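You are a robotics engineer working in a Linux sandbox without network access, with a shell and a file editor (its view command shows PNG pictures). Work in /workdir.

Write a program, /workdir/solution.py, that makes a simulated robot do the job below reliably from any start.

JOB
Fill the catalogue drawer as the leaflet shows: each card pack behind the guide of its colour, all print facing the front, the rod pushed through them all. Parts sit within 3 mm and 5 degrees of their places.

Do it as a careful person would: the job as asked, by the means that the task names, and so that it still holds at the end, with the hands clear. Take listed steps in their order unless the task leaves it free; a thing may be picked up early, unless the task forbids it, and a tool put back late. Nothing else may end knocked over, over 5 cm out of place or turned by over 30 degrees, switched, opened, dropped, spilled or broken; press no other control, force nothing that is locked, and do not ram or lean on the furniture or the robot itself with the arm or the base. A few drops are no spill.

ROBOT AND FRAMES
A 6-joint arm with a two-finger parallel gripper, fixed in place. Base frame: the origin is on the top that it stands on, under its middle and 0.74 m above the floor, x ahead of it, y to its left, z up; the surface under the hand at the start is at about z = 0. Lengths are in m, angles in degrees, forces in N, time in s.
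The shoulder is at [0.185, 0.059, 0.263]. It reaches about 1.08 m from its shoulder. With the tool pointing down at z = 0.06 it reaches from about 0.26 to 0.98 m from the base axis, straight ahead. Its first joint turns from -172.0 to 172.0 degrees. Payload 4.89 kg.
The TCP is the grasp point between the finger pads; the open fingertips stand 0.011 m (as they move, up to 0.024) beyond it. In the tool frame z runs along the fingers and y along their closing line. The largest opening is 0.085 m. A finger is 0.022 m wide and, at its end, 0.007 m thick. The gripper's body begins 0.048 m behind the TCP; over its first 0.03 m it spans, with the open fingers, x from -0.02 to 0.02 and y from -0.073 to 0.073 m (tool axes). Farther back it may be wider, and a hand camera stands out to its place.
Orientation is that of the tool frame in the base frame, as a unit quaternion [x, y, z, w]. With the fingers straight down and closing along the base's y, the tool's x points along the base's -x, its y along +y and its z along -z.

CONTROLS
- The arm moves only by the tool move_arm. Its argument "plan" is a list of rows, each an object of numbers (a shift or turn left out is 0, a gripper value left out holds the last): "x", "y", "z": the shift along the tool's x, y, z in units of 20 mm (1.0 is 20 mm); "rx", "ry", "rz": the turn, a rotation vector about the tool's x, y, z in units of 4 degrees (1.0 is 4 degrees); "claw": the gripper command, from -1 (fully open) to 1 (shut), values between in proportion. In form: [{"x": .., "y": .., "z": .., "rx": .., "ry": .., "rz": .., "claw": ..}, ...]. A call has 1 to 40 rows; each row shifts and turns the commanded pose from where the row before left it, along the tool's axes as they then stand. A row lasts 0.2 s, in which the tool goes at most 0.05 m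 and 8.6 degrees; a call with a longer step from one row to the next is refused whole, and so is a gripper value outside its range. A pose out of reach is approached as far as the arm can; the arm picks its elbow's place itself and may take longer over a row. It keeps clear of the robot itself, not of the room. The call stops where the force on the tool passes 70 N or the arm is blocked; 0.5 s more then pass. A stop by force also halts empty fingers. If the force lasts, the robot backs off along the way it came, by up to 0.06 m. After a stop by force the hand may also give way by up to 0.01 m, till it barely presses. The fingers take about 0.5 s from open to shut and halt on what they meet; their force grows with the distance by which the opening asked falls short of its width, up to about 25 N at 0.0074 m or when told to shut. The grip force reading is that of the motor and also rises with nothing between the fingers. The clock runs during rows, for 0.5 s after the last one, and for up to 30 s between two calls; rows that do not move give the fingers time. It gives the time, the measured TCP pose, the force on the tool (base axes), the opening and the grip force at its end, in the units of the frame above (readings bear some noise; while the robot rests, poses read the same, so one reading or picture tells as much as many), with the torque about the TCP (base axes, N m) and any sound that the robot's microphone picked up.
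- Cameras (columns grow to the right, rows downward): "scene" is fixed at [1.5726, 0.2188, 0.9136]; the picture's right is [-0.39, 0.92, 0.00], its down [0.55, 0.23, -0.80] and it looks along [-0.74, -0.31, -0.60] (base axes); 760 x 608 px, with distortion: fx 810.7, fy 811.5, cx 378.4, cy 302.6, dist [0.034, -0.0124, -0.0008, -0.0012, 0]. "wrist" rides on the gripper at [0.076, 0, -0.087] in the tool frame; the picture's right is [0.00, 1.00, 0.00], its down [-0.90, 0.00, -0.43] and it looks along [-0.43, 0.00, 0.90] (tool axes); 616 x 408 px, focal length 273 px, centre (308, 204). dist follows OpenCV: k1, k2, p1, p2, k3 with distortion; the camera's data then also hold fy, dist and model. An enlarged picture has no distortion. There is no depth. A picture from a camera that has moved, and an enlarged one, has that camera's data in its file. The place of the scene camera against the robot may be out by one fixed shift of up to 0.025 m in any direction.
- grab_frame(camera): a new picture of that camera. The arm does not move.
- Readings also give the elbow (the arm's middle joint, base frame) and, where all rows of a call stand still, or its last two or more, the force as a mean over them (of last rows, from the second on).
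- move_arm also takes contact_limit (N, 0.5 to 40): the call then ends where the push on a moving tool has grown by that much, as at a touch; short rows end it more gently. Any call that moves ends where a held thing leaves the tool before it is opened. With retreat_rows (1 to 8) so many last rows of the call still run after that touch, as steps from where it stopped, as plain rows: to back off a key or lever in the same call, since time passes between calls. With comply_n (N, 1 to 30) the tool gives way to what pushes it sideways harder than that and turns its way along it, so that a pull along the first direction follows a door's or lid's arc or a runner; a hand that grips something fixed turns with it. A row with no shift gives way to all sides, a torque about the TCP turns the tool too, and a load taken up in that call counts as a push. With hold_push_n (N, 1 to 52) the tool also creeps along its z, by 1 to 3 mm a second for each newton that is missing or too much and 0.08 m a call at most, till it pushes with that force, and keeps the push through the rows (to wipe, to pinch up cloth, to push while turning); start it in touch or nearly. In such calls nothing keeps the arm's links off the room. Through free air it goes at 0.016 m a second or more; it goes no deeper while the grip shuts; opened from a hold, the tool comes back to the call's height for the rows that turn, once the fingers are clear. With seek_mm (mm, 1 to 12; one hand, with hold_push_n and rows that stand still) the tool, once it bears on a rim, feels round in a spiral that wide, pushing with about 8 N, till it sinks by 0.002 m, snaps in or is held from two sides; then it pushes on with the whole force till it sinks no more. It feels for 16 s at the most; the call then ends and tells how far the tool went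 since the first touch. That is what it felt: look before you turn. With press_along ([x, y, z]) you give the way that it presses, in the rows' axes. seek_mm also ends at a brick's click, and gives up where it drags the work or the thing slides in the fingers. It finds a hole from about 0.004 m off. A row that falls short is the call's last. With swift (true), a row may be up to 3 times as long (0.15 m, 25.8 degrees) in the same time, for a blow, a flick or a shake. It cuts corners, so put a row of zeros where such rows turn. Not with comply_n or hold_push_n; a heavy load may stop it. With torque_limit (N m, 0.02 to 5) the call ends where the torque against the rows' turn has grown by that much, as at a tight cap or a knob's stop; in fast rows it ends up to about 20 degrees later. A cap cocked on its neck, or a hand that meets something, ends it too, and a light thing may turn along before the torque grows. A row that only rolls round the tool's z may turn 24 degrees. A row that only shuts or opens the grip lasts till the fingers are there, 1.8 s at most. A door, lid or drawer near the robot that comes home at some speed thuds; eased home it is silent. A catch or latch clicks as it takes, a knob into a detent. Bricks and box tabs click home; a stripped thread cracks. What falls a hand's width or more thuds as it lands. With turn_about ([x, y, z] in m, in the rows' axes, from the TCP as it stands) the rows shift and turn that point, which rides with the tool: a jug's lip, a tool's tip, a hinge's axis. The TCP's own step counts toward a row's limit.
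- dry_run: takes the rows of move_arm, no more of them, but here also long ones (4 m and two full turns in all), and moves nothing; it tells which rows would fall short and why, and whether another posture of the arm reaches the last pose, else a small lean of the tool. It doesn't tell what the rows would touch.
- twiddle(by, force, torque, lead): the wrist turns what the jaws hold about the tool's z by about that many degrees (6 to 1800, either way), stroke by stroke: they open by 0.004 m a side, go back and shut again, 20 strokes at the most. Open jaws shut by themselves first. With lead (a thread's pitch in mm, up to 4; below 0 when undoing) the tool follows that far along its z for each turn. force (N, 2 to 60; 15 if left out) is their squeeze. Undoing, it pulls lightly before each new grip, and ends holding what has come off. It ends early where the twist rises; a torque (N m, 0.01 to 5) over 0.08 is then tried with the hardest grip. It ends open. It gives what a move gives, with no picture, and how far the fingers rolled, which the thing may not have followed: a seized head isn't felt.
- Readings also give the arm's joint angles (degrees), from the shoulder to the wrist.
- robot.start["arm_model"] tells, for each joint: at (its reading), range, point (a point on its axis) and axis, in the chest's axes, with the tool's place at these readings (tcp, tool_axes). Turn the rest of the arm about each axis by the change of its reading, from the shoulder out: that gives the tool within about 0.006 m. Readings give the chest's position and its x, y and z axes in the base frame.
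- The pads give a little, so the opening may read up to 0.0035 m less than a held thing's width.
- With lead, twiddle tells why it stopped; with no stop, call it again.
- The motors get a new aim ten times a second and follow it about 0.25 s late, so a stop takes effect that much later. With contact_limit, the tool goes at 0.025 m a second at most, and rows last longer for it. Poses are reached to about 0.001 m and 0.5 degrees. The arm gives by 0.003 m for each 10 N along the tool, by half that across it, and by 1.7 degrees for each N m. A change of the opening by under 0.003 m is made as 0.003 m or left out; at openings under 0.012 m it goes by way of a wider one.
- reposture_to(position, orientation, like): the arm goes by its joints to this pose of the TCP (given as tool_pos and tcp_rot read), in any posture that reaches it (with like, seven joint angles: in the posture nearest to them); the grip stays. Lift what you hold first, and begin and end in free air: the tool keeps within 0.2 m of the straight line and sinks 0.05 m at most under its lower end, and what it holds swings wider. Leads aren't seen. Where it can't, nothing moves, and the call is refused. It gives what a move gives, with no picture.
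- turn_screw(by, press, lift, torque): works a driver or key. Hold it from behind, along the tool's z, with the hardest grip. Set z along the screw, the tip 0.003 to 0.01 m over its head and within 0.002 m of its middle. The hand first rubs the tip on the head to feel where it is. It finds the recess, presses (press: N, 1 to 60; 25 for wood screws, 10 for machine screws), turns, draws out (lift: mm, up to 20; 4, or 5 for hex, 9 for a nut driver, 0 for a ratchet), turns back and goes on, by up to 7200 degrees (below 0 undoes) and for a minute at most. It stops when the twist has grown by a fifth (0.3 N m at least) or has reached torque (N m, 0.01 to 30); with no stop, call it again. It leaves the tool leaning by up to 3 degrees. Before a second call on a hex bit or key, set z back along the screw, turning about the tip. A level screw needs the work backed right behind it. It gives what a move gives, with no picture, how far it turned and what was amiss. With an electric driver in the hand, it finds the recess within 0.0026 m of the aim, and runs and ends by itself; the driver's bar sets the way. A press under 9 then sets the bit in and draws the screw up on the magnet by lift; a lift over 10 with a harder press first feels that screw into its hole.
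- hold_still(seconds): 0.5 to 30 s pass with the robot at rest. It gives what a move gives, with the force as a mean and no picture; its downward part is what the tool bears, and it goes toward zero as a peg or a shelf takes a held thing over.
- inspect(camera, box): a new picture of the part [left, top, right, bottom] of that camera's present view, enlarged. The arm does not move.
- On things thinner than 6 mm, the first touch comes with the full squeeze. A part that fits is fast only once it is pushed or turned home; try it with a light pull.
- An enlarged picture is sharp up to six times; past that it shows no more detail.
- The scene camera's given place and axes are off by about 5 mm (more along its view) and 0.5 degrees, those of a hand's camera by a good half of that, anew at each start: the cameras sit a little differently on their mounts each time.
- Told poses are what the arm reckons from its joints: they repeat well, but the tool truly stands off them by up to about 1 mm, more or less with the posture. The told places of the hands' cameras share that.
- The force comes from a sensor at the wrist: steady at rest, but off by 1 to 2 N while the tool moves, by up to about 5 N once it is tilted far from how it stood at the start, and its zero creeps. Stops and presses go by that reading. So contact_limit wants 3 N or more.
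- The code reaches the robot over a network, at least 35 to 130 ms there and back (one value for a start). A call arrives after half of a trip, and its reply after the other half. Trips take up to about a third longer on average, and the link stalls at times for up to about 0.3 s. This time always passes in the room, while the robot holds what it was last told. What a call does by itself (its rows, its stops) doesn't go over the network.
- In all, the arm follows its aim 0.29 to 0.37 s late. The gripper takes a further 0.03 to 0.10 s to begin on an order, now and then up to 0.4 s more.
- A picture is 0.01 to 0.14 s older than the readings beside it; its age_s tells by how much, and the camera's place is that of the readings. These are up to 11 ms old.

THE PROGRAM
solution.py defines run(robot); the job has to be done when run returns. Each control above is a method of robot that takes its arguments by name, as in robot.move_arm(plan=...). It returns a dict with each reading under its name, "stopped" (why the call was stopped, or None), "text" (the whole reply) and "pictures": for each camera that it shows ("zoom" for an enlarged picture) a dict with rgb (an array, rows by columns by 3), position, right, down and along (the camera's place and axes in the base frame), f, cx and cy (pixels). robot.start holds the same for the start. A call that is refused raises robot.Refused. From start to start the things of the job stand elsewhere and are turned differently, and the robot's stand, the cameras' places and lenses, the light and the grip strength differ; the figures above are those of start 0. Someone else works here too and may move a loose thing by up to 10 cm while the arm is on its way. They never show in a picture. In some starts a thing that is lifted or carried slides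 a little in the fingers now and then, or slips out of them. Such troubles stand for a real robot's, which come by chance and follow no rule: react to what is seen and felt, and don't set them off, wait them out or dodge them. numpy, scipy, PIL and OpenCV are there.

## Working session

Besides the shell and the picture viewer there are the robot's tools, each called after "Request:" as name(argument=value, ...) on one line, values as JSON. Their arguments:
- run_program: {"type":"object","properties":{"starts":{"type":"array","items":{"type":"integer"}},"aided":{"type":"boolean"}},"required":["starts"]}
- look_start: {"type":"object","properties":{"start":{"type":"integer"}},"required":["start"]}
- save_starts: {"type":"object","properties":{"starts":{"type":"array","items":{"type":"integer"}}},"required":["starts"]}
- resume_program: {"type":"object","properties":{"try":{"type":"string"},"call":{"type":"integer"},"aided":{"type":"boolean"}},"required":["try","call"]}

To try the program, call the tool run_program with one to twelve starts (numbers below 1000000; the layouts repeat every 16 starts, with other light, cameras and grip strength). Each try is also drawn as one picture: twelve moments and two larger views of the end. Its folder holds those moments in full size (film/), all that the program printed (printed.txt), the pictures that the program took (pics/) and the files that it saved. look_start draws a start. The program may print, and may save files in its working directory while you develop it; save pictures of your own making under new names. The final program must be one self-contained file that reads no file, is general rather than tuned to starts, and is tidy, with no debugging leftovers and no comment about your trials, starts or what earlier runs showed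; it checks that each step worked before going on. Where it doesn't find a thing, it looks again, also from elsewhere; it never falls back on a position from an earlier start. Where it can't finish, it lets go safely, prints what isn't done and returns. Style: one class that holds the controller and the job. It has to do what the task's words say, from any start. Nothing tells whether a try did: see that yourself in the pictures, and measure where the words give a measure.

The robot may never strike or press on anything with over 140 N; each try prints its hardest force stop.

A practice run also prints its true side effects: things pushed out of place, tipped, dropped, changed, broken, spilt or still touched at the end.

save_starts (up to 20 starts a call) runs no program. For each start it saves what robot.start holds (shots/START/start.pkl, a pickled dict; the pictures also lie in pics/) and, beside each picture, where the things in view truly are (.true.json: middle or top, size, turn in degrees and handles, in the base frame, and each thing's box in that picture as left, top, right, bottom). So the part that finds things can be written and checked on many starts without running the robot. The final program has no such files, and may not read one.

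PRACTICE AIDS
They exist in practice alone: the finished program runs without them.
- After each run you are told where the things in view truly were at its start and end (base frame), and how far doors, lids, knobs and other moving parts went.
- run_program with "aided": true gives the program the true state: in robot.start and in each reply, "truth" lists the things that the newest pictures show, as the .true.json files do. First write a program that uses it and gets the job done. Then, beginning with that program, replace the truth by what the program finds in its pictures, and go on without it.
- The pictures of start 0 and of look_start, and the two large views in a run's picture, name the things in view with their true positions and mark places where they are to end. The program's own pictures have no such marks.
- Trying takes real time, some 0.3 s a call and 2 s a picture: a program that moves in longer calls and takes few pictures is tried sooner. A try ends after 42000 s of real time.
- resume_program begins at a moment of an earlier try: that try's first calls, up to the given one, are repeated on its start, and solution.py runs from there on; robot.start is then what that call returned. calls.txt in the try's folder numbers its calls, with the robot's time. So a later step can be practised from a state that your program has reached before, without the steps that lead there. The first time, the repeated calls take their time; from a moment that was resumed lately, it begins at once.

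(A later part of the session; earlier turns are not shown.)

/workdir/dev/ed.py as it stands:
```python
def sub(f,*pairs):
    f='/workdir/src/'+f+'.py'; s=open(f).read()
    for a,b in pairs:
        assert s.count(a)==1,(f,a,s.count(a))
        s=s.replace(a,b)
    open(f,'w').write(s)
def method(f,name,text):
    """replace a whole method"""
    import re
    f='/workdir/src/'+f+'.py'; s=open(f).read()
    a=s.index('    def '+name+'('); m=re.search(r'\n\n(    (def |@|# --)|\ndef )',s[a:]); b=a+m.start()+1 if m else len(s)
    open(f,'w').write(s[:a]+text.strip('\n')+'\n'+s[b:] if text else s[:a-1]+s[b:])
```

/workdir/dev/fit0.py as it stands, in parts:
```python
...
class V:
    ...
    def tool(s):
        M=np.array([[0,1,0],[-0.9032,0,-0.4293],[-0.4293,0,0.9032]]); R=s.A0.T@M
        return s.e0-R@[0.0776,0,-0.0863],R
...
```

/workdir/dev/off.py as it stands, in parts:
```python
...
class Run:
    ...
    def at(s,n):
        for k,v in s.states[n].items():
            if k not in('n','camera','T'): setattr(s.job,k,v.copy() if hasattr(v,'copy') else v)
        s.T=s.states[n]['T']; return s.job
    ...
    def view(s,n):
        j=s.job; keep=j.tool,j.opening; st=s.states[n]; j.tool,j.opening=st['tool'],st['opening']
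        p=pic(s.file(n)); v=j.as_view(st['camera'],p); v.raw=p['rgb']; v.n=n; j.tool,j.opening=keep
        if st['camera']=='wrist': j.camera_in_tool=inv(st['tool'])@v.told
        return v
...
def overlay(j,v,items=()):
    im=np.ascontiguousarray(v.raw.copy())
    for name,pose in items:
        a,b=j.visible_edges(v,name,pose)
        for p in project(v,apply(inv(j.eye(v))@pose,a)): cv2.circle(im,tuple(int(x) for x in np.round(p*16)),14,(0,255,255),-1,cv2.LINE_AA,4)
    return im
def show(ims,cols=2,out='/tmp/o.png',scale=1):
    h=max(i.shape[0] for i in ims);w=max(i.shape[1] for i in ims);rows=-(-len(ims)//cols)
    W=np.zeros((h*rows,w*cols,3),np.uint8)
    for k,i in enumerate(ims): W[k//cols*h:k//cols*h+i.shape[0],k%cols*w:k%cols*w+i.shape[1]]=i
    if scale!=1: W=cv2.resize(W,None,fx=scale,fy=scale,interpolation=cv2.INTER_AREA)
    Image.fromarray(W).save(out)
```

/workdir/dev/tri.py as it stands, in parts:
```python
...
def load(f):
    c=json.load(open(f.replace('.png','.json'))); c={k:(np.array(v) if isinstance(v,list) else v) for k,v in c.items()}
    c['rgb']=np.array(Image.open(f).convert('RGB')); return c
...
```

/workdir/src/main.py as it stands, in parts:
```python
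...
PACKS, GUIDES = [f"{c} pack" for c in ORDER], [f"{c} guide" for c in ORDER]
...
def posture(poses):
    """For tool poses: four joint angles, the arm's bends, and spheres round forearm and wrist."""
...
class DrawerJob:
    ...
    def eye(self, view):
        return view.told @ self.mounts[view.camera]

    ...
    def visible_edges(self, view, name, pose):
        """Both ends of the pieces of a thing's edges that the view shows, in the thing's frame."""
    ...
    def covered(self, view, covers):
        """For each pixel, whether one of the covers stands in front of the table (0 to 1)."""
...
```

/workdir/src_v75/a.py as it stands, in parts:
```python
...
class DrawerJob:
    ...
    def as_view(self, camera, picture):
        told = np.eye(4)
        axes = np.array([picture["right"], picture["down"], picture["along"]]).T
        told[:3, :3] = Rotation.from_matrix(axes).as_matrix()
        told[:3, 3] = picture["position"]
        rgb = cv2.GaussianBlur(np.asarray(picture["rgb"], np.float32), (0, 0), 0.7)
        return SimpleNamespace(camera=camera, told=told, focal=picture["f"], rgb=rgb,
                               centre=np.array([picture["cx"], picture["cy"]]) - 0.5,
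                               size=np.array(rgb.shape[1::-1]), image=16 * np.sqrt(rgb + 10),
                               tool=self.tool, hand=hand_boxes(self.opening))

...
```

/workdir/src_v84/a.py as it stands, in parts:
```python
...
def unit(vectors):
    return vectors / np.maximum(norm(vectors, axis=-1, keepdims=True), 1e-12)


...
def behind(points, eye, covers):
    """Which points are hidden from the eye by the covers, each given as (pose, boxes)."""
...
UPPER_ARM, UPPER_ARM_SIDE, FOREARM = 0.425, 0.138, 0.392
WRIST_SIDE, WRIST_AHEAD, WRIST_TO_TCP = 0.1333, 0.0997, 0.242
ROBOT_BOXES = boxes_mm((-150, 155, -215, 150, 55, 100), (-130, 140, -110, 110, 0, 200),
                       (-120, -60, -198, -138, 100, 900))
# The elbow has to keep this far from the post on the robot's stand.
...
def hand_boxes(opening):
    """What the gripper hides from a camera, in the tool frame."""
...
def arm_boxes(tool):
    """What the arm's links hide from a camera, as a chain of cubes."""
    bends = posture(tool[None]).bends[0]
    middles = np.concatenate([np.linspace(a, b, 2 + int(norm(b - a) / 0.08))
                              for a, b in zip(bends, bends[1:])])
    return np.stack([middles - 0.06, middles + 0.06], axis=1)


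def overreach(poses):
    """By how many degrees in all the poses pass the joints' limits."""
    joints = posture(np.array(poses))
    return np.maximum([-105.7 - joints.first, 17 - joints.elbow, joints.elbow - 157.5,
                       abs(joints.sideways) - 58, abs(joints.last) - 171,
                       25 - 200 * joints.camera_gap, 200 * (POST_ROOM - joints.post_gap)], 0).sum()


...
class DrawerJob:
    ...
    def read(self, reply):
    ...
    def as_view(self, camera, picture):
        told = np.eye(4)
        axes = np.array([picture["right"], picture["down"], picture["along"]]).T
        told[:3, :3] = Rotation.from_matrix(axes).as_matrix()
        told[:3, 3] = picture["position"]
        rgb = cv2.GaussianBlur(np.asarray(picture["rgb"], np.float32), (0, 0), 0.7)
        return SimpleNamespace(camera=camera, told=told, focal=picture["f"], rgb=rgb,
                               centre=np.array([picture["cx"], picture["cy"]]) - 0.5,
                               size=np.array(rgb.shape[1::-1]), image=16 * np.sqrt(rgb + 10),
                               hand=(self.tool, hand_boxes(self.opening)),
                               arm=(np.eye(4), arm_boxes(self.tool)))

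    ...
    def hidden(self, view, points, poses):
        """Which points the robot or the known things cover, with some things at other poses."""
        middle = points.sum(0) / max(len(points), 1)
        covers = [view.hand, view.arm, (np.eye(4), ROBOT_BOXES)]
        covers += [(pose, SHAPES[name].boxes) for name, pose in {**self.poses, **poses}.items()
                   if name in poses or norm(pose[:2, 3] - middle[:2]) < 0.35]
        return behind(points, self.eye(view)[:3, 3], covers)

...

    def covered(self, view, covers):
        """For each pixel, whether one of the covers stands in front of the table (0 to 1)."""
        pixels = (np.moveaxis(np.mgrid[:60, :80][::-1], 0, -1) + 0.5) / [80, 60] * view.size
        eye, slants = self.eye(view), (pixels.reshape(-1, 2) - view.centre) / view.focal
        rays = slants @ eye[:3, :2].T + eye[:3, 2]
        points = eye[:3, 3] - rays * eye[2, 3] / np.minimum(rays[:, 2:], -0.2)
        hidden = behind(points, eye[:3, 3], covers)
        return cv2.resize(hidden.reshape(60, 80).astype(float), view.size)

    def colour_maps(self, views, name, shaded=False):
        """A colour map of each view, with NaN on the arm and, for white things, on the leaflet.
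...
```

```bash
cd /workdir; awk "/file_part \['yellow guide'\]/{f=1} f" runs/084_start127/log.txt | grep -v "^measure0" | cut -c1-165 | head -75
```

```text
> file_part ['yellow guide'] (after call 230)
> locate_guide ['yellow guide'] (after call 230)
> take_part ['yellow guide'] (after call 230)
GRASP yellow guide [42.5  0.  80. ] tilt 0.0 dir 1.0
> pick ['yellow guide'] (after call 230)
  #231 t=420 move 1  p=[ 503.8 -244.5  200.1] w=12.4 F=[0.1, -0.4, 0.0] M=[0.07, 0.03, 0.0]   
  #232 t=424 move 16  p=[ 240.8 -331.8  149.9] w=12.4 F=[0.8, 0.1, 0.0] M=[0.0, 0.11, 0.0]   
measure yellow guide pics [233] match 0.93 moved [ 0.51 -0.05  0.15 -0.22  0.02  0.11] ERR [-0.4 -0.7  0.8] yaw -0.3 tilt 0 cpu 0.0
CLOSE yellow guide [42.5  0.  80. ] along [ 0. -0. -1.] dir 1.0
  #234 t=427 move 8 {'contact_limit': 4} p=[ 240.8 -331.9  110.4] w=12.4 F=[0.7, 0.0, 0.5] M=[0.01, 0.11, 0.02]   
  #235 t=428 move 1  p=[ 240.8 -331.8  110.4] w=2.7 F=[0.3, 0.4, 0.8] M=[0.07, 0.07, 0.01]   
  #236 t=430 move 5  p=[ 240.5 -331.5  134.8] w=2.7 F=[0.6, 0.0, -0.6] M=[0.02, 0.1, -0.01]   
  #237 t=432 move 7  p=[ 240.7 -331.5  236.2] w=2.7 F=[0.1, 0.1, -0.1] M=[-0.01, 0.03, 0.0]   
  #238 t=435 move 11  p=[ 474.8 -285.4  230.3] w=2.7 F=[0.1, 0.1, -0.1] M=[-0.02, 0.01, 0.0]   
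measure drawer pics [239, 241] match 0.87 moved [-0.27  0.08 -0.2  -0.01  0.04 -0.  ] ERR [ 0.3 -0.6 -0.2] yaw 0.4 tilt 0 cpu 0.3
measure yellow guide pics [239, 240] match 0.96 moved [-1.64  0.27  1.61  0.2   3.99  0.42] ERR [-0.9 -1.8  2.8] yaw 0.9 tilt 0 cpu 0.1
measure yellow guide pics [239, 240] match 0.95 moved [-1.8   2.05 -0.75  2.64  2.18  2.45] ERR [-2.8  0.3  0.6] yaw 2.9 tilt 0 cpu 0.1
measure yellow guide pics [239, 240] match 0.79 moved [ 2.09 -2.78 -0.86 -2.23 -0.67 -0.5 ] ERR [ 0.3 -1.9  0.5] yaw 0.0 tilt 0 cpu 0.1
HOLD yellow guide tool in part [  41.94    0.18 -103.51    0.01    0.9     0.13] vs seat [ -2.16  -0.31 121.1   -0.29   0.78   0.22]
> lower_guide [] (after call 241)
  #242 t=439 move 13 {'contact_limit': 4} p=[ 474.3 -285.8  161.4] w=2.7 F=[0.7, 0.2, -0.2] M=[-0.02, 0.09, 0.01]   
    feel True vs seat [-0.55  0.08 51.75  0.11  0.17  0.06]
measure drawer pics [243, 245] match 0.87 moved [ 0.21  0.04 -0.11 -0.03  0.01 -0.01] ERR [ 0.1 -0.6 -0.1] yaw 0.4 tilt 0 cpu 0.2
measure yellow guide pics [243, 244] match 0.97 moved [-0.55  0.5  -2.73  0.4  -0.81 -0.06] ERR [ 0.9  1.2 -0.7] yaw 0.4 tilt 1 cpu 0.1
measure yellow guide pics [243, 244] match 0.92 moved [-0.68  2.56 -2.97  1.76 -2.78  0.89] ERR [ 0.   3.3 -1. ] yaw 1.4 tilt 1 cpu 0.1
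measure yellow guide pics [243, 244] match 0.92 moved [-0.68 -1.71 -0.19 -1.86  3.13 -0.95] ERR [ 1.9 -2.3  1.8] yaw -0.3 tilt 1 cpu 0.0
HOLD yellow guide tool in part [  41.82    0.04 -104.95   -0.06    1.16    0.41] vs seat [-0.95  0.06 50.4   0.22  0.42  0.35]
> enter_grooves [np.float64(0.0005033389699379369)] (after call 245)
  #246 t=441 move 2 {'contact_limit': 4} p=[ 474.5 -285.7  160.4] w=2.7 F=[0.3, 0.2, -0.1] M=[-0.03, 0.05, 0.02]   
    feel True vs seat [-0.22  0.27 49.05  0.27 -0.06  0.44]
  #247 t=449 move 40 {'contact_limit': 9} p=[ 474.3 -285.9  156.7] w=2.7 F=[-0.3, 0.3, 1.0] M=[0.02, 0.01, -0.01] stopped in row 39: the force on the tool changed by
measure yellow guide pics [248, 249] match 0.97 moved [ 1.37 -0.05 -0.62 -0.49 -0.27 -0.52] ERR [ 0.1 -0.7  1. ] yaw -0.0 tilt 2 cpu 0.1
measure yellow guide pics [248, 249] match 0.92 moved [ 1.22  2.15 -0.09  1.56 -0.87  1.18] ERR [-1.4  0.4  1.5] yaw 1.7 tilt 2 cpu 0.1
measure yellow guide pics [248, 249] match 0.72 moved [ 4.68 -0.79 -1.72 -1.11  0.29 -1.15] ERR [ 1.2 -4.9 -0.1] yaw -0.6 tilt 2 cpu 0.0
HOLD yellow guide tool in part [  41.76    0.51 -105.11    0.47    1.33   -0.07] vs seat [ 0.14 -0.33 45.16 -0.56 -0.09 -0.39]
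< enter_grooves False
  #250 t=451 move 3  p=[ 474.2 -285.9  163.6] w=2.7 F=[0.7, -0.6, -0.3] M=[0.08, 0.11, -0.02]   
measure drawer pics [251, 253] match 0.89 moved [ 0.05 -0.02 -0.08 -0.03  0.01  0.02] ERR [ 0.1 -0.6 -0.1] yaw 0.4 tilt 0 cpu 0.2
measure yellow guide pics [251, 252] match 0.86 moved [ 5.27 -0.36 -0.14  0.09 -0.73  0.28] ERR [-1.1 -4.5  1.6] yaw 0.2 tilt 1 cpu 0.1
measure yellow guide pics [251, 252] match 0.71 moved [4.67 0.17 5.79 0.32 0.83 0.28] ERR [-2.7 -4.8  7.5] yaw 0.1 tilt 1 cpu 0.1
measure yellow guide pics [251, 252] match 0.57 moved [-2.23  0.79  0.53 -0.54 -3.02  0.99] ERR [4.8 3.8 2.3] yaw 0.9 tilt 1 cpu 0.0
HOLD yellow guide tool in part [  41.71    0.16 -104.69    0.33    1.33    0.15] vs seat [-0.52 -0.51 52.74 -0.38  0.32 -0.25]
> enter_grooves [np.float64(0.0005033389699379369)] (after call 253)
  #254 t=453 move 3 {'contact_limit': 4} p=[ 474.1 -285.8  160.4] w=2.7 F=[0.2, -0.2, -0.1] M=[0.02, 0.07, 0.01]   
    feel True vs seat [ 0.52  0.03 49.1   0.02 -0.29 -0.18]
  #255 t=462 move 40 {'contact_limit': 9} p=[ 473.8 -287.   155.2] w=2.7 F=[0.5, -0.1, 7.6] M=[0.01, 0.0, -0.03]   
measure yellow guide pics [256, 257] match 0.96 moved [ 1.33 -0.03  0.67  0.42  0.95  0.49] ERR [-0.7 -1.6  2.2] yaw 0.6 tilt 2 cpu 0.0
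measure yellow guide pics [256, 257] match 0.59 moved [12.62  3.16 -2.69  2.53  1.57  0.95] ERR [ -4.3 -12.8  -1.2] yaw 0.9 tilt 2 cpu 0.1
measure yellow guide pics [256, 257] match 0.93 moved [ 5.08 -1.24 -0.82 -2.03 -3.81 -2.12] ERR [ 2.4 -2.1  0.7] yaw -2.1 tilt 2 cpu 0.0
HOLD yellow guide tool in part [  36.35   -0.22 -104.75   -0.09    2.84    0.55] vs seat [ 3.89  0.61 45.04  0.65  1.49  0.08]
< enter_grooves False
  #258 t=464 move 3  p=[ 473.7 -286.9  160.9] w=2.7 F=[0.0, 0.2, -0.6] M=[-0.04, 0.01, -0.01]   
measure drawer pics [259, 261] match 0.89 moved [-0.11 -0.07 -0.13 -0.02  0.02  0.  ] ERR [ 0.2 -0.5 -0.1] yaw 0.4 tilt 0 cpu 0.2
measure yellow guide pics [259, 260] match 0.98 moved [-0.63 -0.11  2.12  0.04 -1.8   0.12] ERR [-0.9 -1.1  4.3] yaw 0.7 tilt 1 cpu 0.1
measure yellow guide pics [259, 260] match 0.97 moved [-1.16  2.3  -0.89  2.42 -2.27  1.54] ERR [-2.4  0.3  1.3] yaw 2.0 tilt 1 cpu 0.1
measure yellow guide pics [259, 260] match 0.81 moved [ 2.23 -0.14 -0.42 -0.16  1.21 -0.01] ERR [ 0.  -6.8  1.6] yaw 0.8 tilt 1 cpu 0.0
HOLD yellow guide tool in part [  40.19   -0.3  -101.42   -0.13    1.03    0.67] vs seat [ 3.33 -0.09 52.91  0.51 -0.33  0.27]
> enter_grooves [np.float64(0.0005033389699379369)] (after call 261)
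  #262 t=466 move 4 {'contact_limit': 4} p=[ 473.9 -285.3  157.9] w=2.7 F=[0.0, -0.6, 0.6] M=[0.0, 0.01, 0.01] stopped in row 4: the force on the tool changed by as 
    feel False vs seat [ 1.83 -0.72 49.87  0.03 -0.39 -0.3 ]
  #263 t=471 move 40 {'contact_limit': 9} p=[ 475.2 -285.6  156.7] w=2.7 F=[-0.7, -0.2, 1.2] M=[0.03, 0.09, 0.05] stopped in row 20: the force on the tool changed by
measure yellow guide pics [264, 265] match 0.98 moved [-0.15 -0.51 -4.1  -0.16 -0.17  0.21] ERR [-1.3 -0.4  1. ] yaw 1.2 tilt 2 cpu 0.1
measure yellow guide pics [264, 265] match 0.88 moved [-0.35  1.44 -1.25  1.49  0.24  0.87] ERR [-2.7 -0.1  3.9] yaw 1.8 tilt 2 cpu 0.1
measure yellow guide pics [264, 265] match 0.80 moved [  0.59  -0.18 -10.67  -1.64  -0.39   0.02] ERR [ 2.5 -1.9 -5.6] yaw 1.1 tilt 2 cpu 0.0
HOLD yellow guide tool in part [  40.66   -0.37 -105.39    0.03    0.86    0.88] vs seat [ 1.66 -0.88 44.6  -0.7  -0.54 -0.19]
< enter_grooves False
  #266 t=472 move 3  p=[ 475.8 -286.   164.3] w=2.7 F=[-0.2, 0.2, -0.5] M=[-0.01, 0.02, 0.01]   
measure drawer pics [267, 269] match 0.89 moved [-0.2   0.   -0.23 -0.02  0.05 -0.01] ERR [ 0.4 -0.6 -0.2] yaw 0.4 tilt 0 cpu 0.3
measure yellow guide pics [267, 268] match 0.89 moved [ 0.15  0.31 -0.58 -0.27 -0.83 -0.23] ERR [-0.7 -0.5 -0.1] yaw 0.9 tilt 2 cpu 0.1
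measure yellow guide pics [267, 268] match 0.76 moved [-0.35  0.65  4.3   0.26  0.21  0.62] ERR [-2.8 -0.3  4.9] yaw 1.7 tilt 2 cpu 0.1
measure yellow guide pics [267, 268] match 0.80 moved [ 0.45 -0.62 -4.74 -0.94 -0.61 -0.69] ERR [ 1.1 -1.5 -4.2] yaw 0.5 tilt 2 cpu 0.0
HOLD yellow guide tool in part [  40.9    -0.15 -105.59   -0.03    0.67    1.3 ] vs seat [ 2.11  0.17 51.93 -0.43 -0.78  0.17]
> enter_grooves [np.float64(0.0005033389699379369)] (after call 269)
  #270 t=475 move 4 {'contact_limit': 4} p=[ 475.4 -286.   160.8] w=2.7 F=[0.4, 0.1, 0.3] M=[0.04, 0.15, 0.05]   
    feel True vs seat [ 1.48  0.14 48.71 -0.55 -0.39 -0.65]
```

View /workdir/runs/084_start127/film.png

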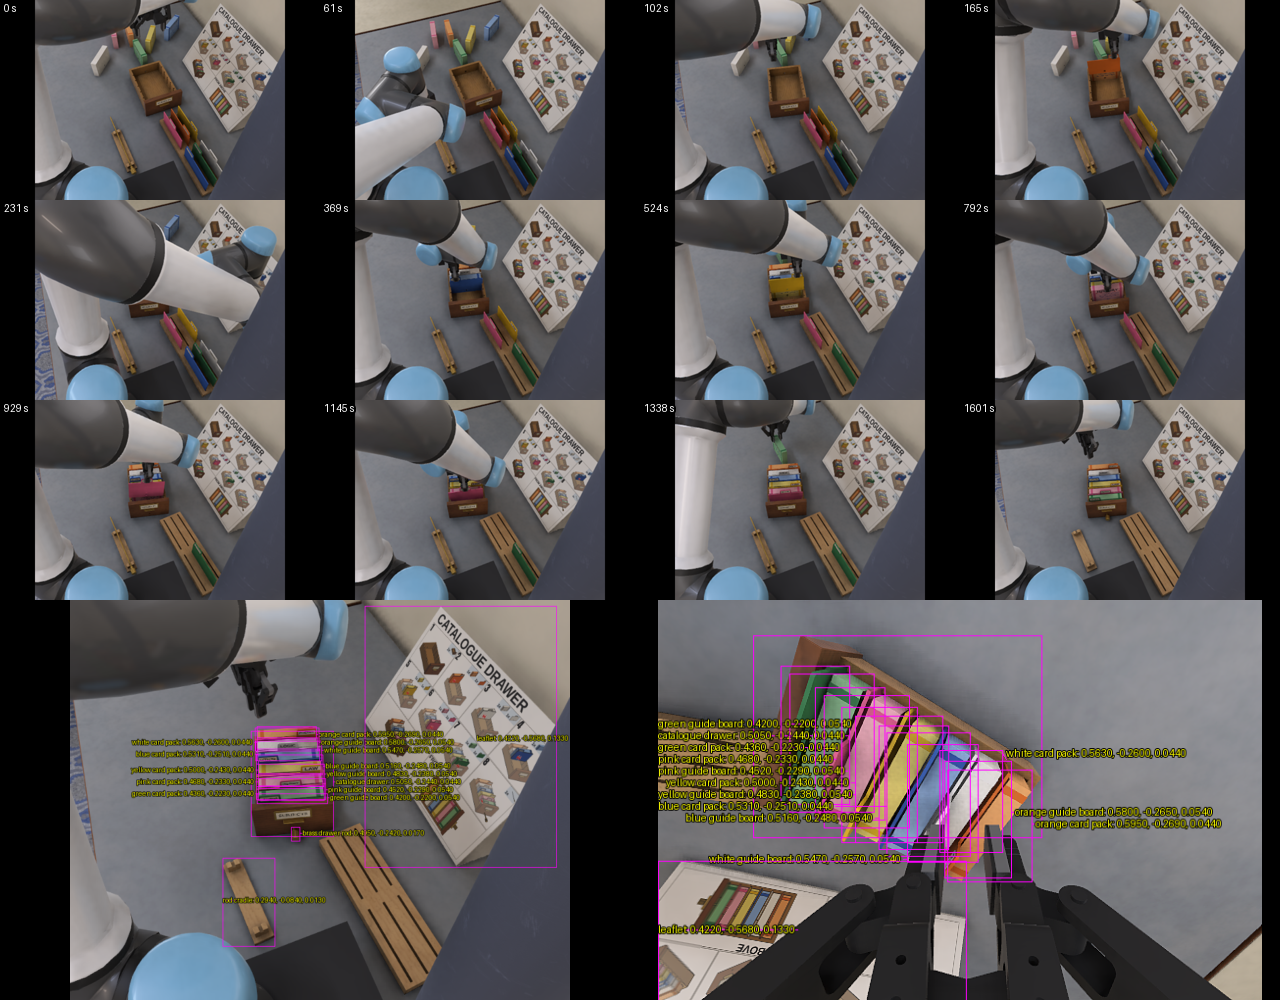

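```bash
cd /workdir; cat dev/off.py; ls runs/084_start127/pics | sed -n 1,5p; ls runs/084_start127/pics | grep -E "^(239|240|243|244)"; cat runs/084_start127/pics/243_zoom.json; cat dev/t9.py | head -40; grep -n "\.arm\|arm_boxes" src/[a-e].py
```

```text
import sys,os,glob,json,pickle,numpy as np,cv2,importlib.util
os.system('cd /workdir; cat src/[a-z].py > src/main.py')
sys.path[:0]=['/workdir/src','/workdir/dev']
from main import *
import main
from PIL import Image
from truth import layout
np.set_printoptions(suppress=True,linewidth=220,precision=2)
NAMES = {"catalogue drawer": "drawer", "brass drawer rod": "rod", "rod cradle": "cradle", "slotted stand": "stand", "leaflet": "leaflet"}
for _c in ORDER: NAMES[_c + " card pack"] = _c + " pack"; NAMES[_c + " guide board"] = _c + " guide"
def MM(v): return np.round(np.asarray(v) * [1e3, 1e3, 1e3, 1, 1, 1], 2)
def tpose(name,t):
    p=frame(*t['centre'],rz=t['yaw'])
    if name=='leaflet': p=p@frame(y=-0.021)
    if name=='leaflet' or name in('drawer','stand','cradle') or ('pack' in name and t['centre'][2]<0.04): p[2,3]=0; return p
    return p@frame(z=-SHAPES[name].bounds.mean(0)[2])
_LF=json.load(open('/workdir/dev/leaflets.json'))
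def true_poses(s): return {NAMES[n]:tpose(NAMES[n],t) for n,t in {**({'leaflet':_LF[str(s%16)]} if str(s%16) in _LF else {}),**layout(s)}.items() if n in NAMES}
def pic(f):
    c=json.load(open(f[:-4]+'.json')); c['rgb']=np.array(Image.open(f).convert('RGB')); return c
class Run:
    def __init__(s,d):
        s.d=d=glob.glob(f'/workdir/runs/{d}')[0]; s.start=int(d.split('start')[-1].split('_')[0])
        s.states={st['n']:st for st in pickle.load(open(d+'/states.pkl','rb'))}
        s.job=j=DrawerJob.__new__(DrawerJob); j.random=np.random.default_rng(0); j.pace=.045; j.stopped=None
        s.at(min(s.states))
        j.lenses={c:j.as_view(c,pic(sorted(glob.glob(f'{d}/pics/*_{c}.png'))[0])) for c in('wrist','scene')}
        s.true=true_poses(s.start)
    def at(s,n):
        for k,v in s.states[n].items():
            if k not in('n','camera','T'): setattr(s.job,k,v.copy() if hasattr(v,'copy') else v)
        s.T=s.states[n]['T']; return s.job
    def file(s,n):
        fs=sorted(glob.glob(f'{s.d}/pics/*.png'),key=lambda f:int(os.path.basename(f).split('_')[0]))
        return fs[len(fs)-len(s.states)+sorted(s.states).index(n)]
    def view(s,n):
        j=s.job; keep=j.tool,j.opening; st=s.states[n]; j.tool,j.opening=st['tool'],st['opening']
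        p=pic(s.file(n)); v=j.as_view(st['camera'],p); v.raw=p['rgb']; v.n=n; j.tool,j.opening=keep
        if st['camera']=='wrist': j.camera_in_tool=inv(st['tool'])@v.told
        return v
    def views(s,*ns): return [s.view(n) for n in ns]
def overlay(j,v,items=()):
    im=np.ascontiguousarray(v.raw.copy())
    for name,pose in items:
        a,b=j.visible_edges(v,name,pose)
        for p in project(v,apply(inv(j.eye(v))@pose,a)): cv2.circle(im,tuple(int(x) for x in np.round(p*16)),14,(0,255,255),-1,cv2.LINE_AA,4)
    return im
def show(ims,cols=2,out='/tmp/o.png',scale=1):
    h=max(i.shape[0] for i in ims);w=max(i.shape[1] for i in ims);rows=-(-len(ims)//cols)
    W=np.zeros((h*rows,w*cols,3),np.uint8)
    for k,i in enumerate(ims): W[k//cols*h:k//cols*h+i.shape[0],k%cols*w:k%cols*w+i.shape[1]]=i
    if scale!=1: W=cv2.resize(W,None,fx=scale,fy=scale,interpolation=cv2.INTER_AREA)
    Image.fromarray(W).save(out)
000_scene.json
000_scene.png
000_wrist.json
000_wrist.png
005_wrist.json
239_zoom.json
239_zoom.png
243_zoom.json
243_zoom.png
{"position": [0.8529, -0.2902, 0.2672], "right": [0.9658, 0.2592, -0.0037], "down": [0.2353, -0.8704, 0.4325], "along": [0.1089, -0.4186, -0.9017], "f": 549.3, "cx": 509.3, "cy": 294.6, "age_s": 0.041}from off import *
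import multiprocessing as mp
def one(d):
    R=Run(d.split('/')[-1]); ns=sorted(R.states)
    if R.states[ns[4]]['camera']!='scene': return R.start,'skip'
    j=R.at(ns[10]); V=R.views(*ns[:5]); out=[]
    j.poses={'drawer':j.poses['drawer']}; j.leaflet=None
    sc={}; orig=j.search
    def spy(views,name,*a): r=orig(views,name,*a); sc[name]=r; return r
    j.search=spy; j.spot(V,["leaflet", "stand", "cradle", *PACKS]); first=dict(sc)
    for name in ["leaflet","stand","cradle",*PACKS]:
        p,s=first[name]; e=norm((p-R.true[name])[:2,3])*1e3 if name in R.true else -1
        t=f"{name[:2]} {s:.2f}"+('!!%d'%e if e>22 else '')
        if name in('white pack','stand','cradle'):
            keep=dict(j.poses); j.poses={k:v for k,v in keep.items() if 'pack' in name or 'pack' not in k}; j.poses['white guide']=p; SH=SHAPES['white guide']; SHAPES['white guide']=SimpleNamespace(bounds=np.array([[-.16,-.06,0],[.16,.06,.1]]),boxes=SH.boxes)
            j.spot(V,[name]); t+=f"/{sc[name][1]:.2f}"; j.poses=keep; SHAPES['white guide']=SH
        out.append(t)
    return R.start,' '.join(out)
if __name__=='__main__':
    with mp.Pool(2) as p:
        for r in p.imap(one,sorted(glob.glob('/workdir/runs/'+sys.argv[1]))): print(*r,flush=True)
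src/a.py:364:def arm_boxes(tool):
src/a.py:673:                               arm=(np.eye(4), arm_boxes(self.tool)))
src/a.py:704:        covers = [view.hand, view.arm, (np.eye(4), ROBOT_BOXES)]
src/a.py:788:            maps.append(np.where(self.covered(view, [view.arm, *page]) > 0, np.nan, values))
```

```bash
cd /workdir/dev; cat > t10.py <<'E'
from off import *
R=Run('084_start127')
def tight(tool):
    bends = np.c_[posture(tool[None]).bends[0], [0.042] * 3 + [0.03] * 4]
    cubes = np.concatenate([np.linspace(a, b, 2 + int(norm(b - a) / 0.05)) for a, b in zip(bends, bends[1:])])
    return np.stack([cubes[:, :3] - cubes[:, 3:], cubes[:, :3] + cubes[:, 3:]], axis=1)
ns=[n for n in sorted(R.states) if R.states[n]['camera']=='scene' and R.states[n]['held'] in GUIDES]
by={}
for n in ns: by.setdefault(R.states[n]['held'],[]).append(n)
ims=[]
for name in GUIDES[2:]:
  for n in by[name][:2]:
    j=R.at(n); v=R.view(n)
    old=j.covered(v,[v.arm]); k0=len(j.visible_edges(v,name,j.poses[name])[0])
    v.arm=(np.eye(4),tight(j.tool)); new=j.covered(v,[v.arm]); k1=len(j.visible_edges(v,name,j.poses[name])[0])
    im=overlay(j,v,[(name,j.poses[name])])
    for m,c in((old,(255,0,0)),(new,(0,255,0))): cv2.drawContours(im,cv2.findContours((m>.5).astype(np.uint8),0,1)[0],-1,c,2)
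    ims.append(im); print(name,n,k0,k1)
show(ims,4,scale=.5)
E
python3 t10.py
```

```text
blue guide 176 15 127
blue guide 180 52 135
yellow guide 239 0 122
yellow guide 243 1 129
pink guide 451 0 102
pink guide 455 0 127
green guide 753 0 100
green guide 757 0 53
```

View /tmp/o.png

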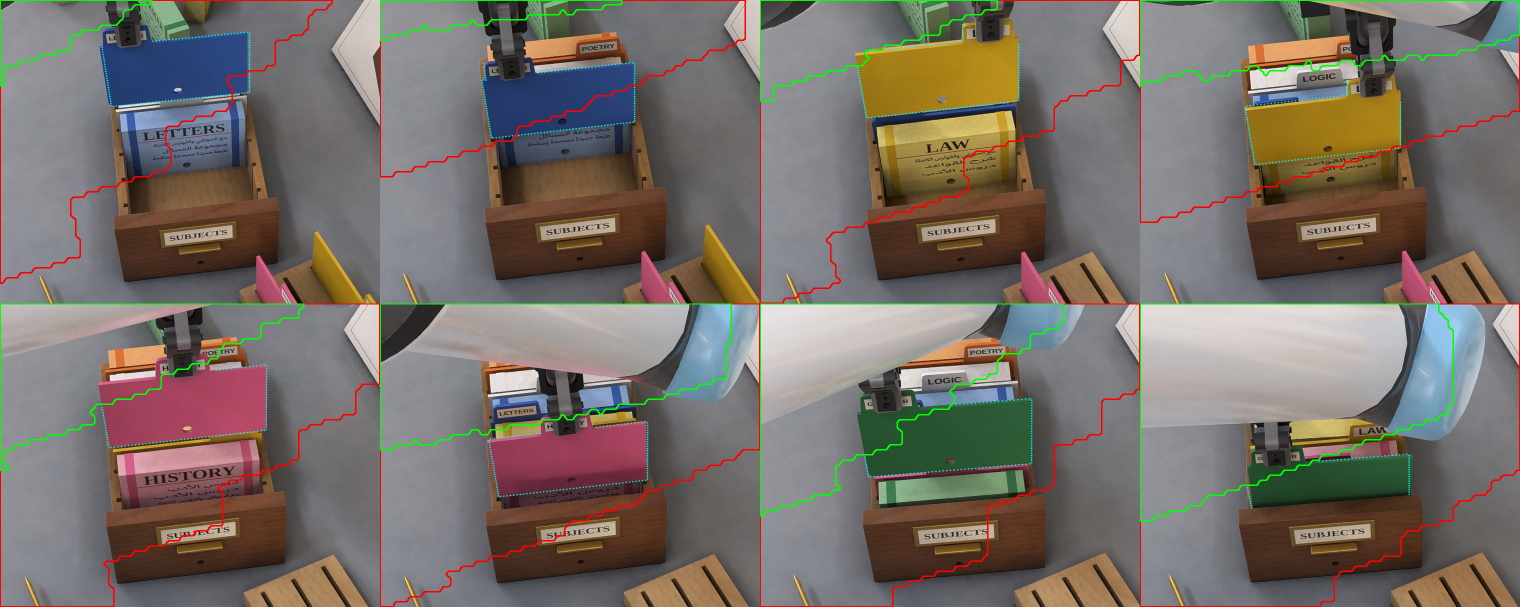

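```bash
cd /workdir/dev; cat > e85.py <<'E'
from ed import *
s=open('/workdir/src/a.py').read()
old=s[s.index('def arm_boxes(tool):'):s.index('def overreach(')]
new='''def arm_covers(tool, eye, margin=0.0):
    """What the arm's links hide from the eye: a box round each, with one face turned to it."""
    bends, covers = posture(tool[None]).bends[0], []
    for first, last, radius in zip(bends, bends[1:], LINK_RADII + margin):
        pose, along = np.eye(4), unit(last - first)
        across = unit(np.cross(eye - first, along))
        pose[:3] = np.c_[along, across, np.cross(along, across), first]
        box = np.array([[0, 0, 0], [norm(last - first), 0, 0]]) + [[-radius], [radius]]
        covers.append((pose, box[None]))
    return covers


'''
sub('a',(old,new),
 ('WRIST_SIDE, WRIST_AHEAD, WRIST_TO_TCP = 0.1333, 0.0997, 0.242\n','WRIST_SIDE, WRIST_AHEAD, WRIST_TO_TCP = 0.1333, 0.0997, 0.242\nLINK_RADII = np.array([0.07, 0.06, 0.065, 0.047, 0.05, 0.05])\n'),
 ('''                               hand=(self.tool, hand_boxes(self.opening)),
                               arm=(np.eye(4), arm_boxes(self.tool)))''','''                               tool=self.tool, hand=(self.tool, hand_boxes(self.opening)))'''),
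 ('''        middle = points.sum(0) / max(len(points), 1)
        covers = [view.hand, view.arm, (np.eye(4), ROBOT_BOXES)]''','''        middle, eye = points.sum(0) / max(len(points), 1), self.eye(view)[:3, 3]
        covers = [view.hand, *arm_covers(view.tool, eye), (np.eye(4), ROBOT_BOXES)]'''),
 ('return behind(points, self.eye(view)[:3, 3], covers)','return behind(points, eye, covers)'),
 ('''            maps.append(np.where(self.covered(view, [view.arm, *page]) > 0, np.nan, values))''',
  '''            arm = arm_covers(view.tool, self.eye(view)[:3, 3], 0.015)
            maps.append(np.where(self.covered(view, arm + page) > 0, np.nan, values))'''))
E
python3 e85.py; grep -n "view.hand\|\.arm\b" ../src/[a-e].py ../dev/*.py | cut -c1-140
cat > t10.py <<'E'
from off import *
ims=[]
for r in ['084_start127','083_start444','083_start458','083_start469','084_start400']:
  R=Run(r)
  ns=[n for n in sorted(R.states) if R.states[n]['camera']=='scene' and R.states[n]['held']]
  by={}
  for n in ns: by.setdefault(R.states[n]['held'],[]).append(n)
  for name in ['orange guide','blue guide','pink guide','green guide','rod']:
    if name not in by: ims.append(ims[-1]*0); continue
    n=by[name][:2][-1]
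    j=R.at(n); v=R.view(n)
    new=j.covered(v,arm_covers(v.tool,j.eye(v)[:3,3])); k1=len(j.visible_edges(v,name,j.poses[name])[0])
    im=overlay(j,v,[(name,j.poses[name])])
    cv2.drawContours(im,cv2.findContours((new>.5).astype(np.uint8),0,1)[0],-1,(0,255,0),3)
    ims.append(im); print(r,name,n,k1)
show(ims,5,scale=.38)
E
python3 t10.py
```

```text
../src/a.py:708:        covers = [view.hand, *arm_covers(view.tool, eye), (np.eye(4), ROBOT_BOXES)]
../dev/e85.py:22:        covers = [view.hand, view.arm, (np.eye(4), ROBOT_BOXES)]''','''        middle, eye = points.sum(0) / max(len(points
../dev/e85.py:23:        covers = [view.hand, *arm_covers(view.tool, eye), (np.eye(4), ROBOT_BOXES)]'''),
../dev/e85.py:25: ('''            maps.append(np.where(self.covered(view, [view.arm, *page]) > 0, np.nan, values))''',
../dev/solution_v70.py:672:        covers = [(view.tool, view.hand), (np.eye(4), ROBOT_BOXES)]
../dev/solution_v84.py:704:        covers = [view.hand, view.arm, (np.eye(4), ROBOT_BOXES)]
../dev/solution_v84.py:788:            maps.append(np.where(self.covered(view, [view.arm, *page]) > 0, np.nan, values))
../dev/t10.py:14:    old=j.covered(v,[v.arm]); k0=len(j.visible_edges(v,name,j.poses[name])[0])
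../dev/t10.py:15:    v.arm=(np.eye(4),tight(j.tool)); new=j.covered(v,[v.arm]); k1=len(j.visible_edges(v,name,j.poses[name])[0])
084_start127 orange guide 79 69
084_start127 blue guide 180 104
084_start127 pink guide 455 78
084_start127 green guide 757 10
084_start127 rod 793 0
083_start444 orange guide 78 133
083_start444 blue guide 177 118
083_start444 pink guide 275 80
083_start444 green guide 322 30
083_start444 rod 494 0
083_start458 orange guide 66 142
083_start458 blue guide 199 136
083_start458 pink guide 298 136
083_start458 green guide 345 68
083_start458 rod 411 0
083_start469 orange guide 78 88
083_start469 blue guide 184 75
083_start469 pink guide 300 76
083_start469 green guide 347 75
083_start469 rod 381 36
084_start400 orange guide 66 83
084_start400 blue guide 181 72
084_start400 pink guide 306 70
084_start400 green guide 352 77
084_start400 rod 386 33
```

View /tmp/o.png

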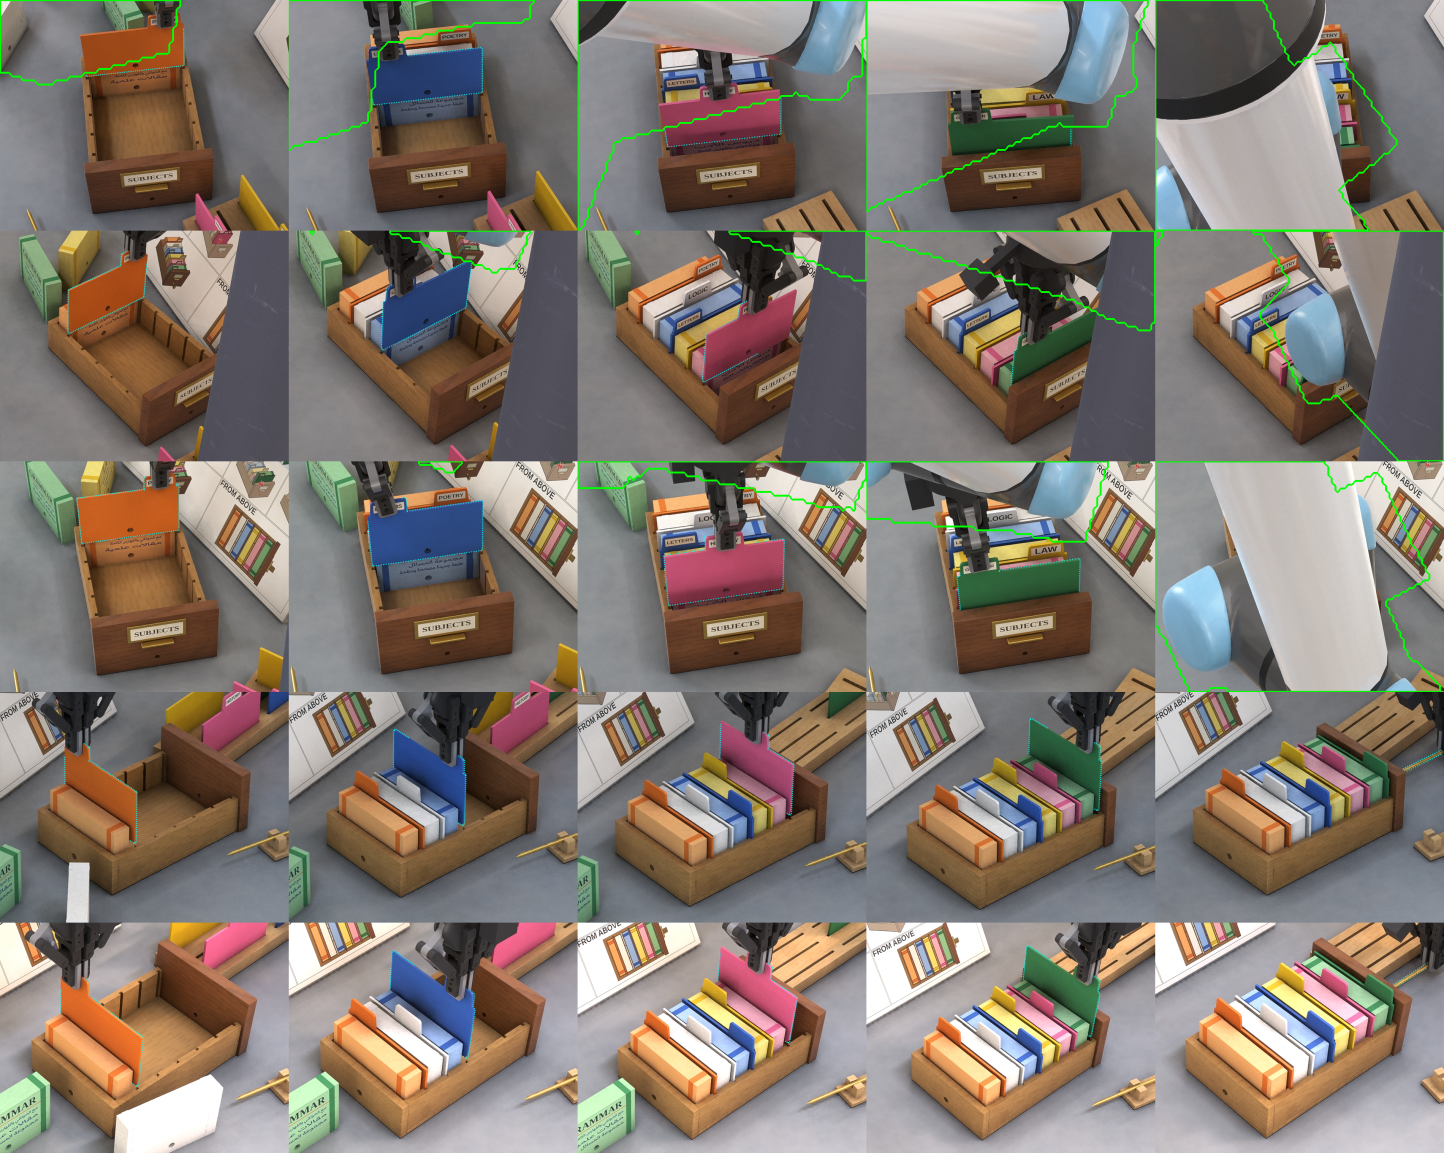

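```bash
cd /workdir/dev; cat > e86.py <<'E'
from ed import *
s=open('/workdir/src/a.py').read()
old=s[s.index('def arm_covers('):s.index('def overreach(')]
new='''def behind_arm(points, eye, tool, margin=0.0):
    """Which points the arm's links, taken as chains of spheres, hide from the eye."""
    bends, rays = posture(tool[None]).bends[0] - eye, points - eye
    centres = np.linspace(bends[:-1], bends[1:], 12).reshape(-1, 3)
    along, squares = rays @ centres.T, (rays ** 2).sum(1, keepdims=True)
    nearest = np.clip(along / squares, 0, 1)
    apart = (centres ** 2).sum(1) - 2 * nearest * along + nearest ** 2 * squares
    return (apart < np.tile(LINK_RADII + margin, 12) ** 2).any(1)


'''
sub('a',(old,new),
 ('[0.07, 0.06, 0.065, 0.047, 0.05, 0.05]','[0.07, 0.058, 0.064, 0.045, 0.055, 0.055]'),
 ('''        covers = [view.hand, *arm_covers(view.tool, eye), (np.eye(4), ROBOT_BOXES)]''','''        covers = [(view.tool, view.hand), (np.eye(4), ROBOT_BOXES)]'''),
 ('hand=(self.tool, hand_boxes(self.opening)))','hand=hand_boxes(self.opening))'),
 ('return behind(points, eye, covers)','return behind(points, eye, covers) | behind_arm(points, eye, view.tool)'),
 ('def covered(self, view, covers):','def covered(self, view, covers, arm_too=False):'),
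 ('''        hidden = behind(points, eye[:3, 3], covers)
''','''        hidden = behind(points, eye[:3, 3], covers)
        if arm_too:
            hidden |= behind_arm(points, eye[:3, 3], view.tool, 0.03)
'''),
 ('''            arm = arm_covers(view.tool, self.eye(view)[:3, 3], 0.015)
            maps.append(np.where(self.covered(view, arm + page) > 0, np.nan, values))''',
  '''            maps.append(np.where(self.covered(view, page, arm_too=True) > 0, np.nan, values))'''))
E
python3 e86.py
cat > t10.py <<'E'
from off import *
ims=[]
orig=main.behind_arm
for r in ['084_start127','083_start444','083_start458']:
  R=Run(r)
  ns=[n for n in sorted(R.states) if R.states[n]['camera']=='scene' and R.states[n]['held']]
  by={}
  for n in ns: by.setdefault(R.states[n]['held'],[]).append(n)
  for name in [None,'blue guide','pink guide','green guide','rod']:
    n=by[name][:2][-1] if name else [n for n in sorted(R.states) if R.states[n]['camera']=='scene'][0]
    j=R.at(n); v=R.view(n)
    wide=j.covered(v,[],True)
    main.behind_arm=lambda p,e,t,m=0:orig(p,e,t); new=j.covered(v,[],True); main.behind_arm=orig
    im=overlay(j,v,[(name,j.poses[name])] if name else [])
    for m,c in((wide,(255,0,0)),(new,(0,255,0))): cv2.drawContours(im,cv2.findContours((m>.5).astype(np.uint8),0,1)[0],-1,c,3)
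    ims.append(im)
    if name: print(r,name,n,len(j.visible_edges(v,name,j.poses[name])[0]))
show(ims,5,scale=.38)
E
python3 t10.py
```

```text
084_start127 blue guide 180 135
084_start127 pink guide 455 127
084_start127 green guide 757 43
084_start127 rod 793 0
083_start444 blue guide 177 122
083_start444 pink guide 275 80
083_start444 green guide 322 30
083_start444 rod 494 0
083_start458 blue guide 199 136
083_start458 pink guide 298 136
083_start458 green guide 345 68
083_start458 rod 411 0
```

View /tmp/o.png

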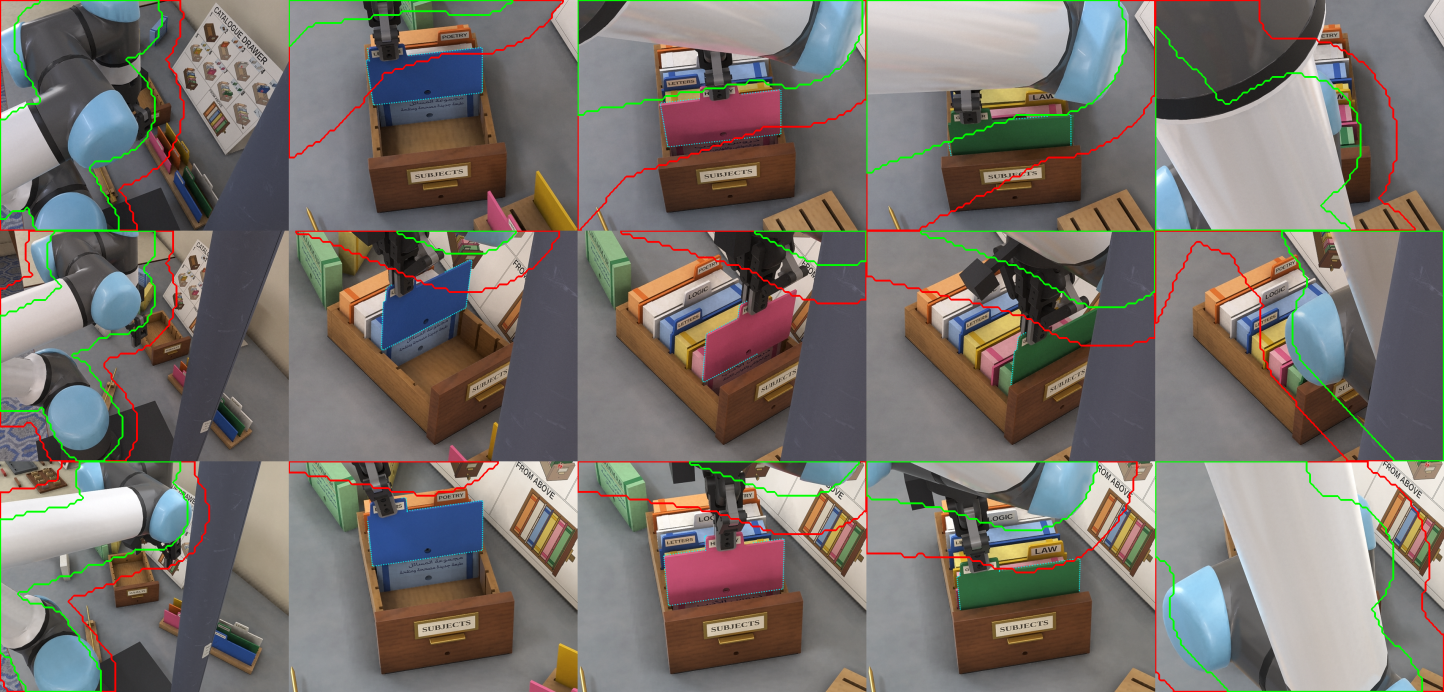

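```bash
cd /workdir/dev; python3 - <<'E'
from off import *
for s in (0,1,2,3,127):
    st=pickle.load(open(f'/workdir/shots/{s}/start.pkl','rb'))
    T=np.eye(4); T[:3,:3]=Rotation.from_quat(st['tcp_rot']).as_matrix(); T[:3,3]=st['tool_pos']
    k=[k for k in st if 'elbow' in k][0]
    print(s,np.array(st[k])*1e3,posture(T[None]).bends[0,3]*1e3)
E
ls -t *.py | head -20; grep -ln "post\|POST" *.py; grep -il "post\b" ../runs/0[78]*/log.txt ../runs/0[78]*/printed.txt | head -20
```

```text
0 [ 83.9 -34.8 685.9] [ 68.78 -18.42 671.49]
1 [ 72.    1.9 688. ] [ 49.24   5.08 671.92]
2 [ 69.8   1.1 688.2] [ 48.55   7.96 671.86]
3 [-25.   77.  672.2] [-45.68  83.65 649.55]
127 [142.1 -69.  674.1] [120.89 -58.83 663.09]
t10.py
e86.py
e85.py
solution_v84.py
t9.py
x21.py
x20.py
t8.py
debug.py
x22.py
t7.py
slides.py
t6.py
t5.py
t4.py
t3.py
x19.py
solution_v70.py
chk2.py
knobs.py
e85.py
e86.py
solution_v70.py
solution_v84.py
t7.py
x22.py
```

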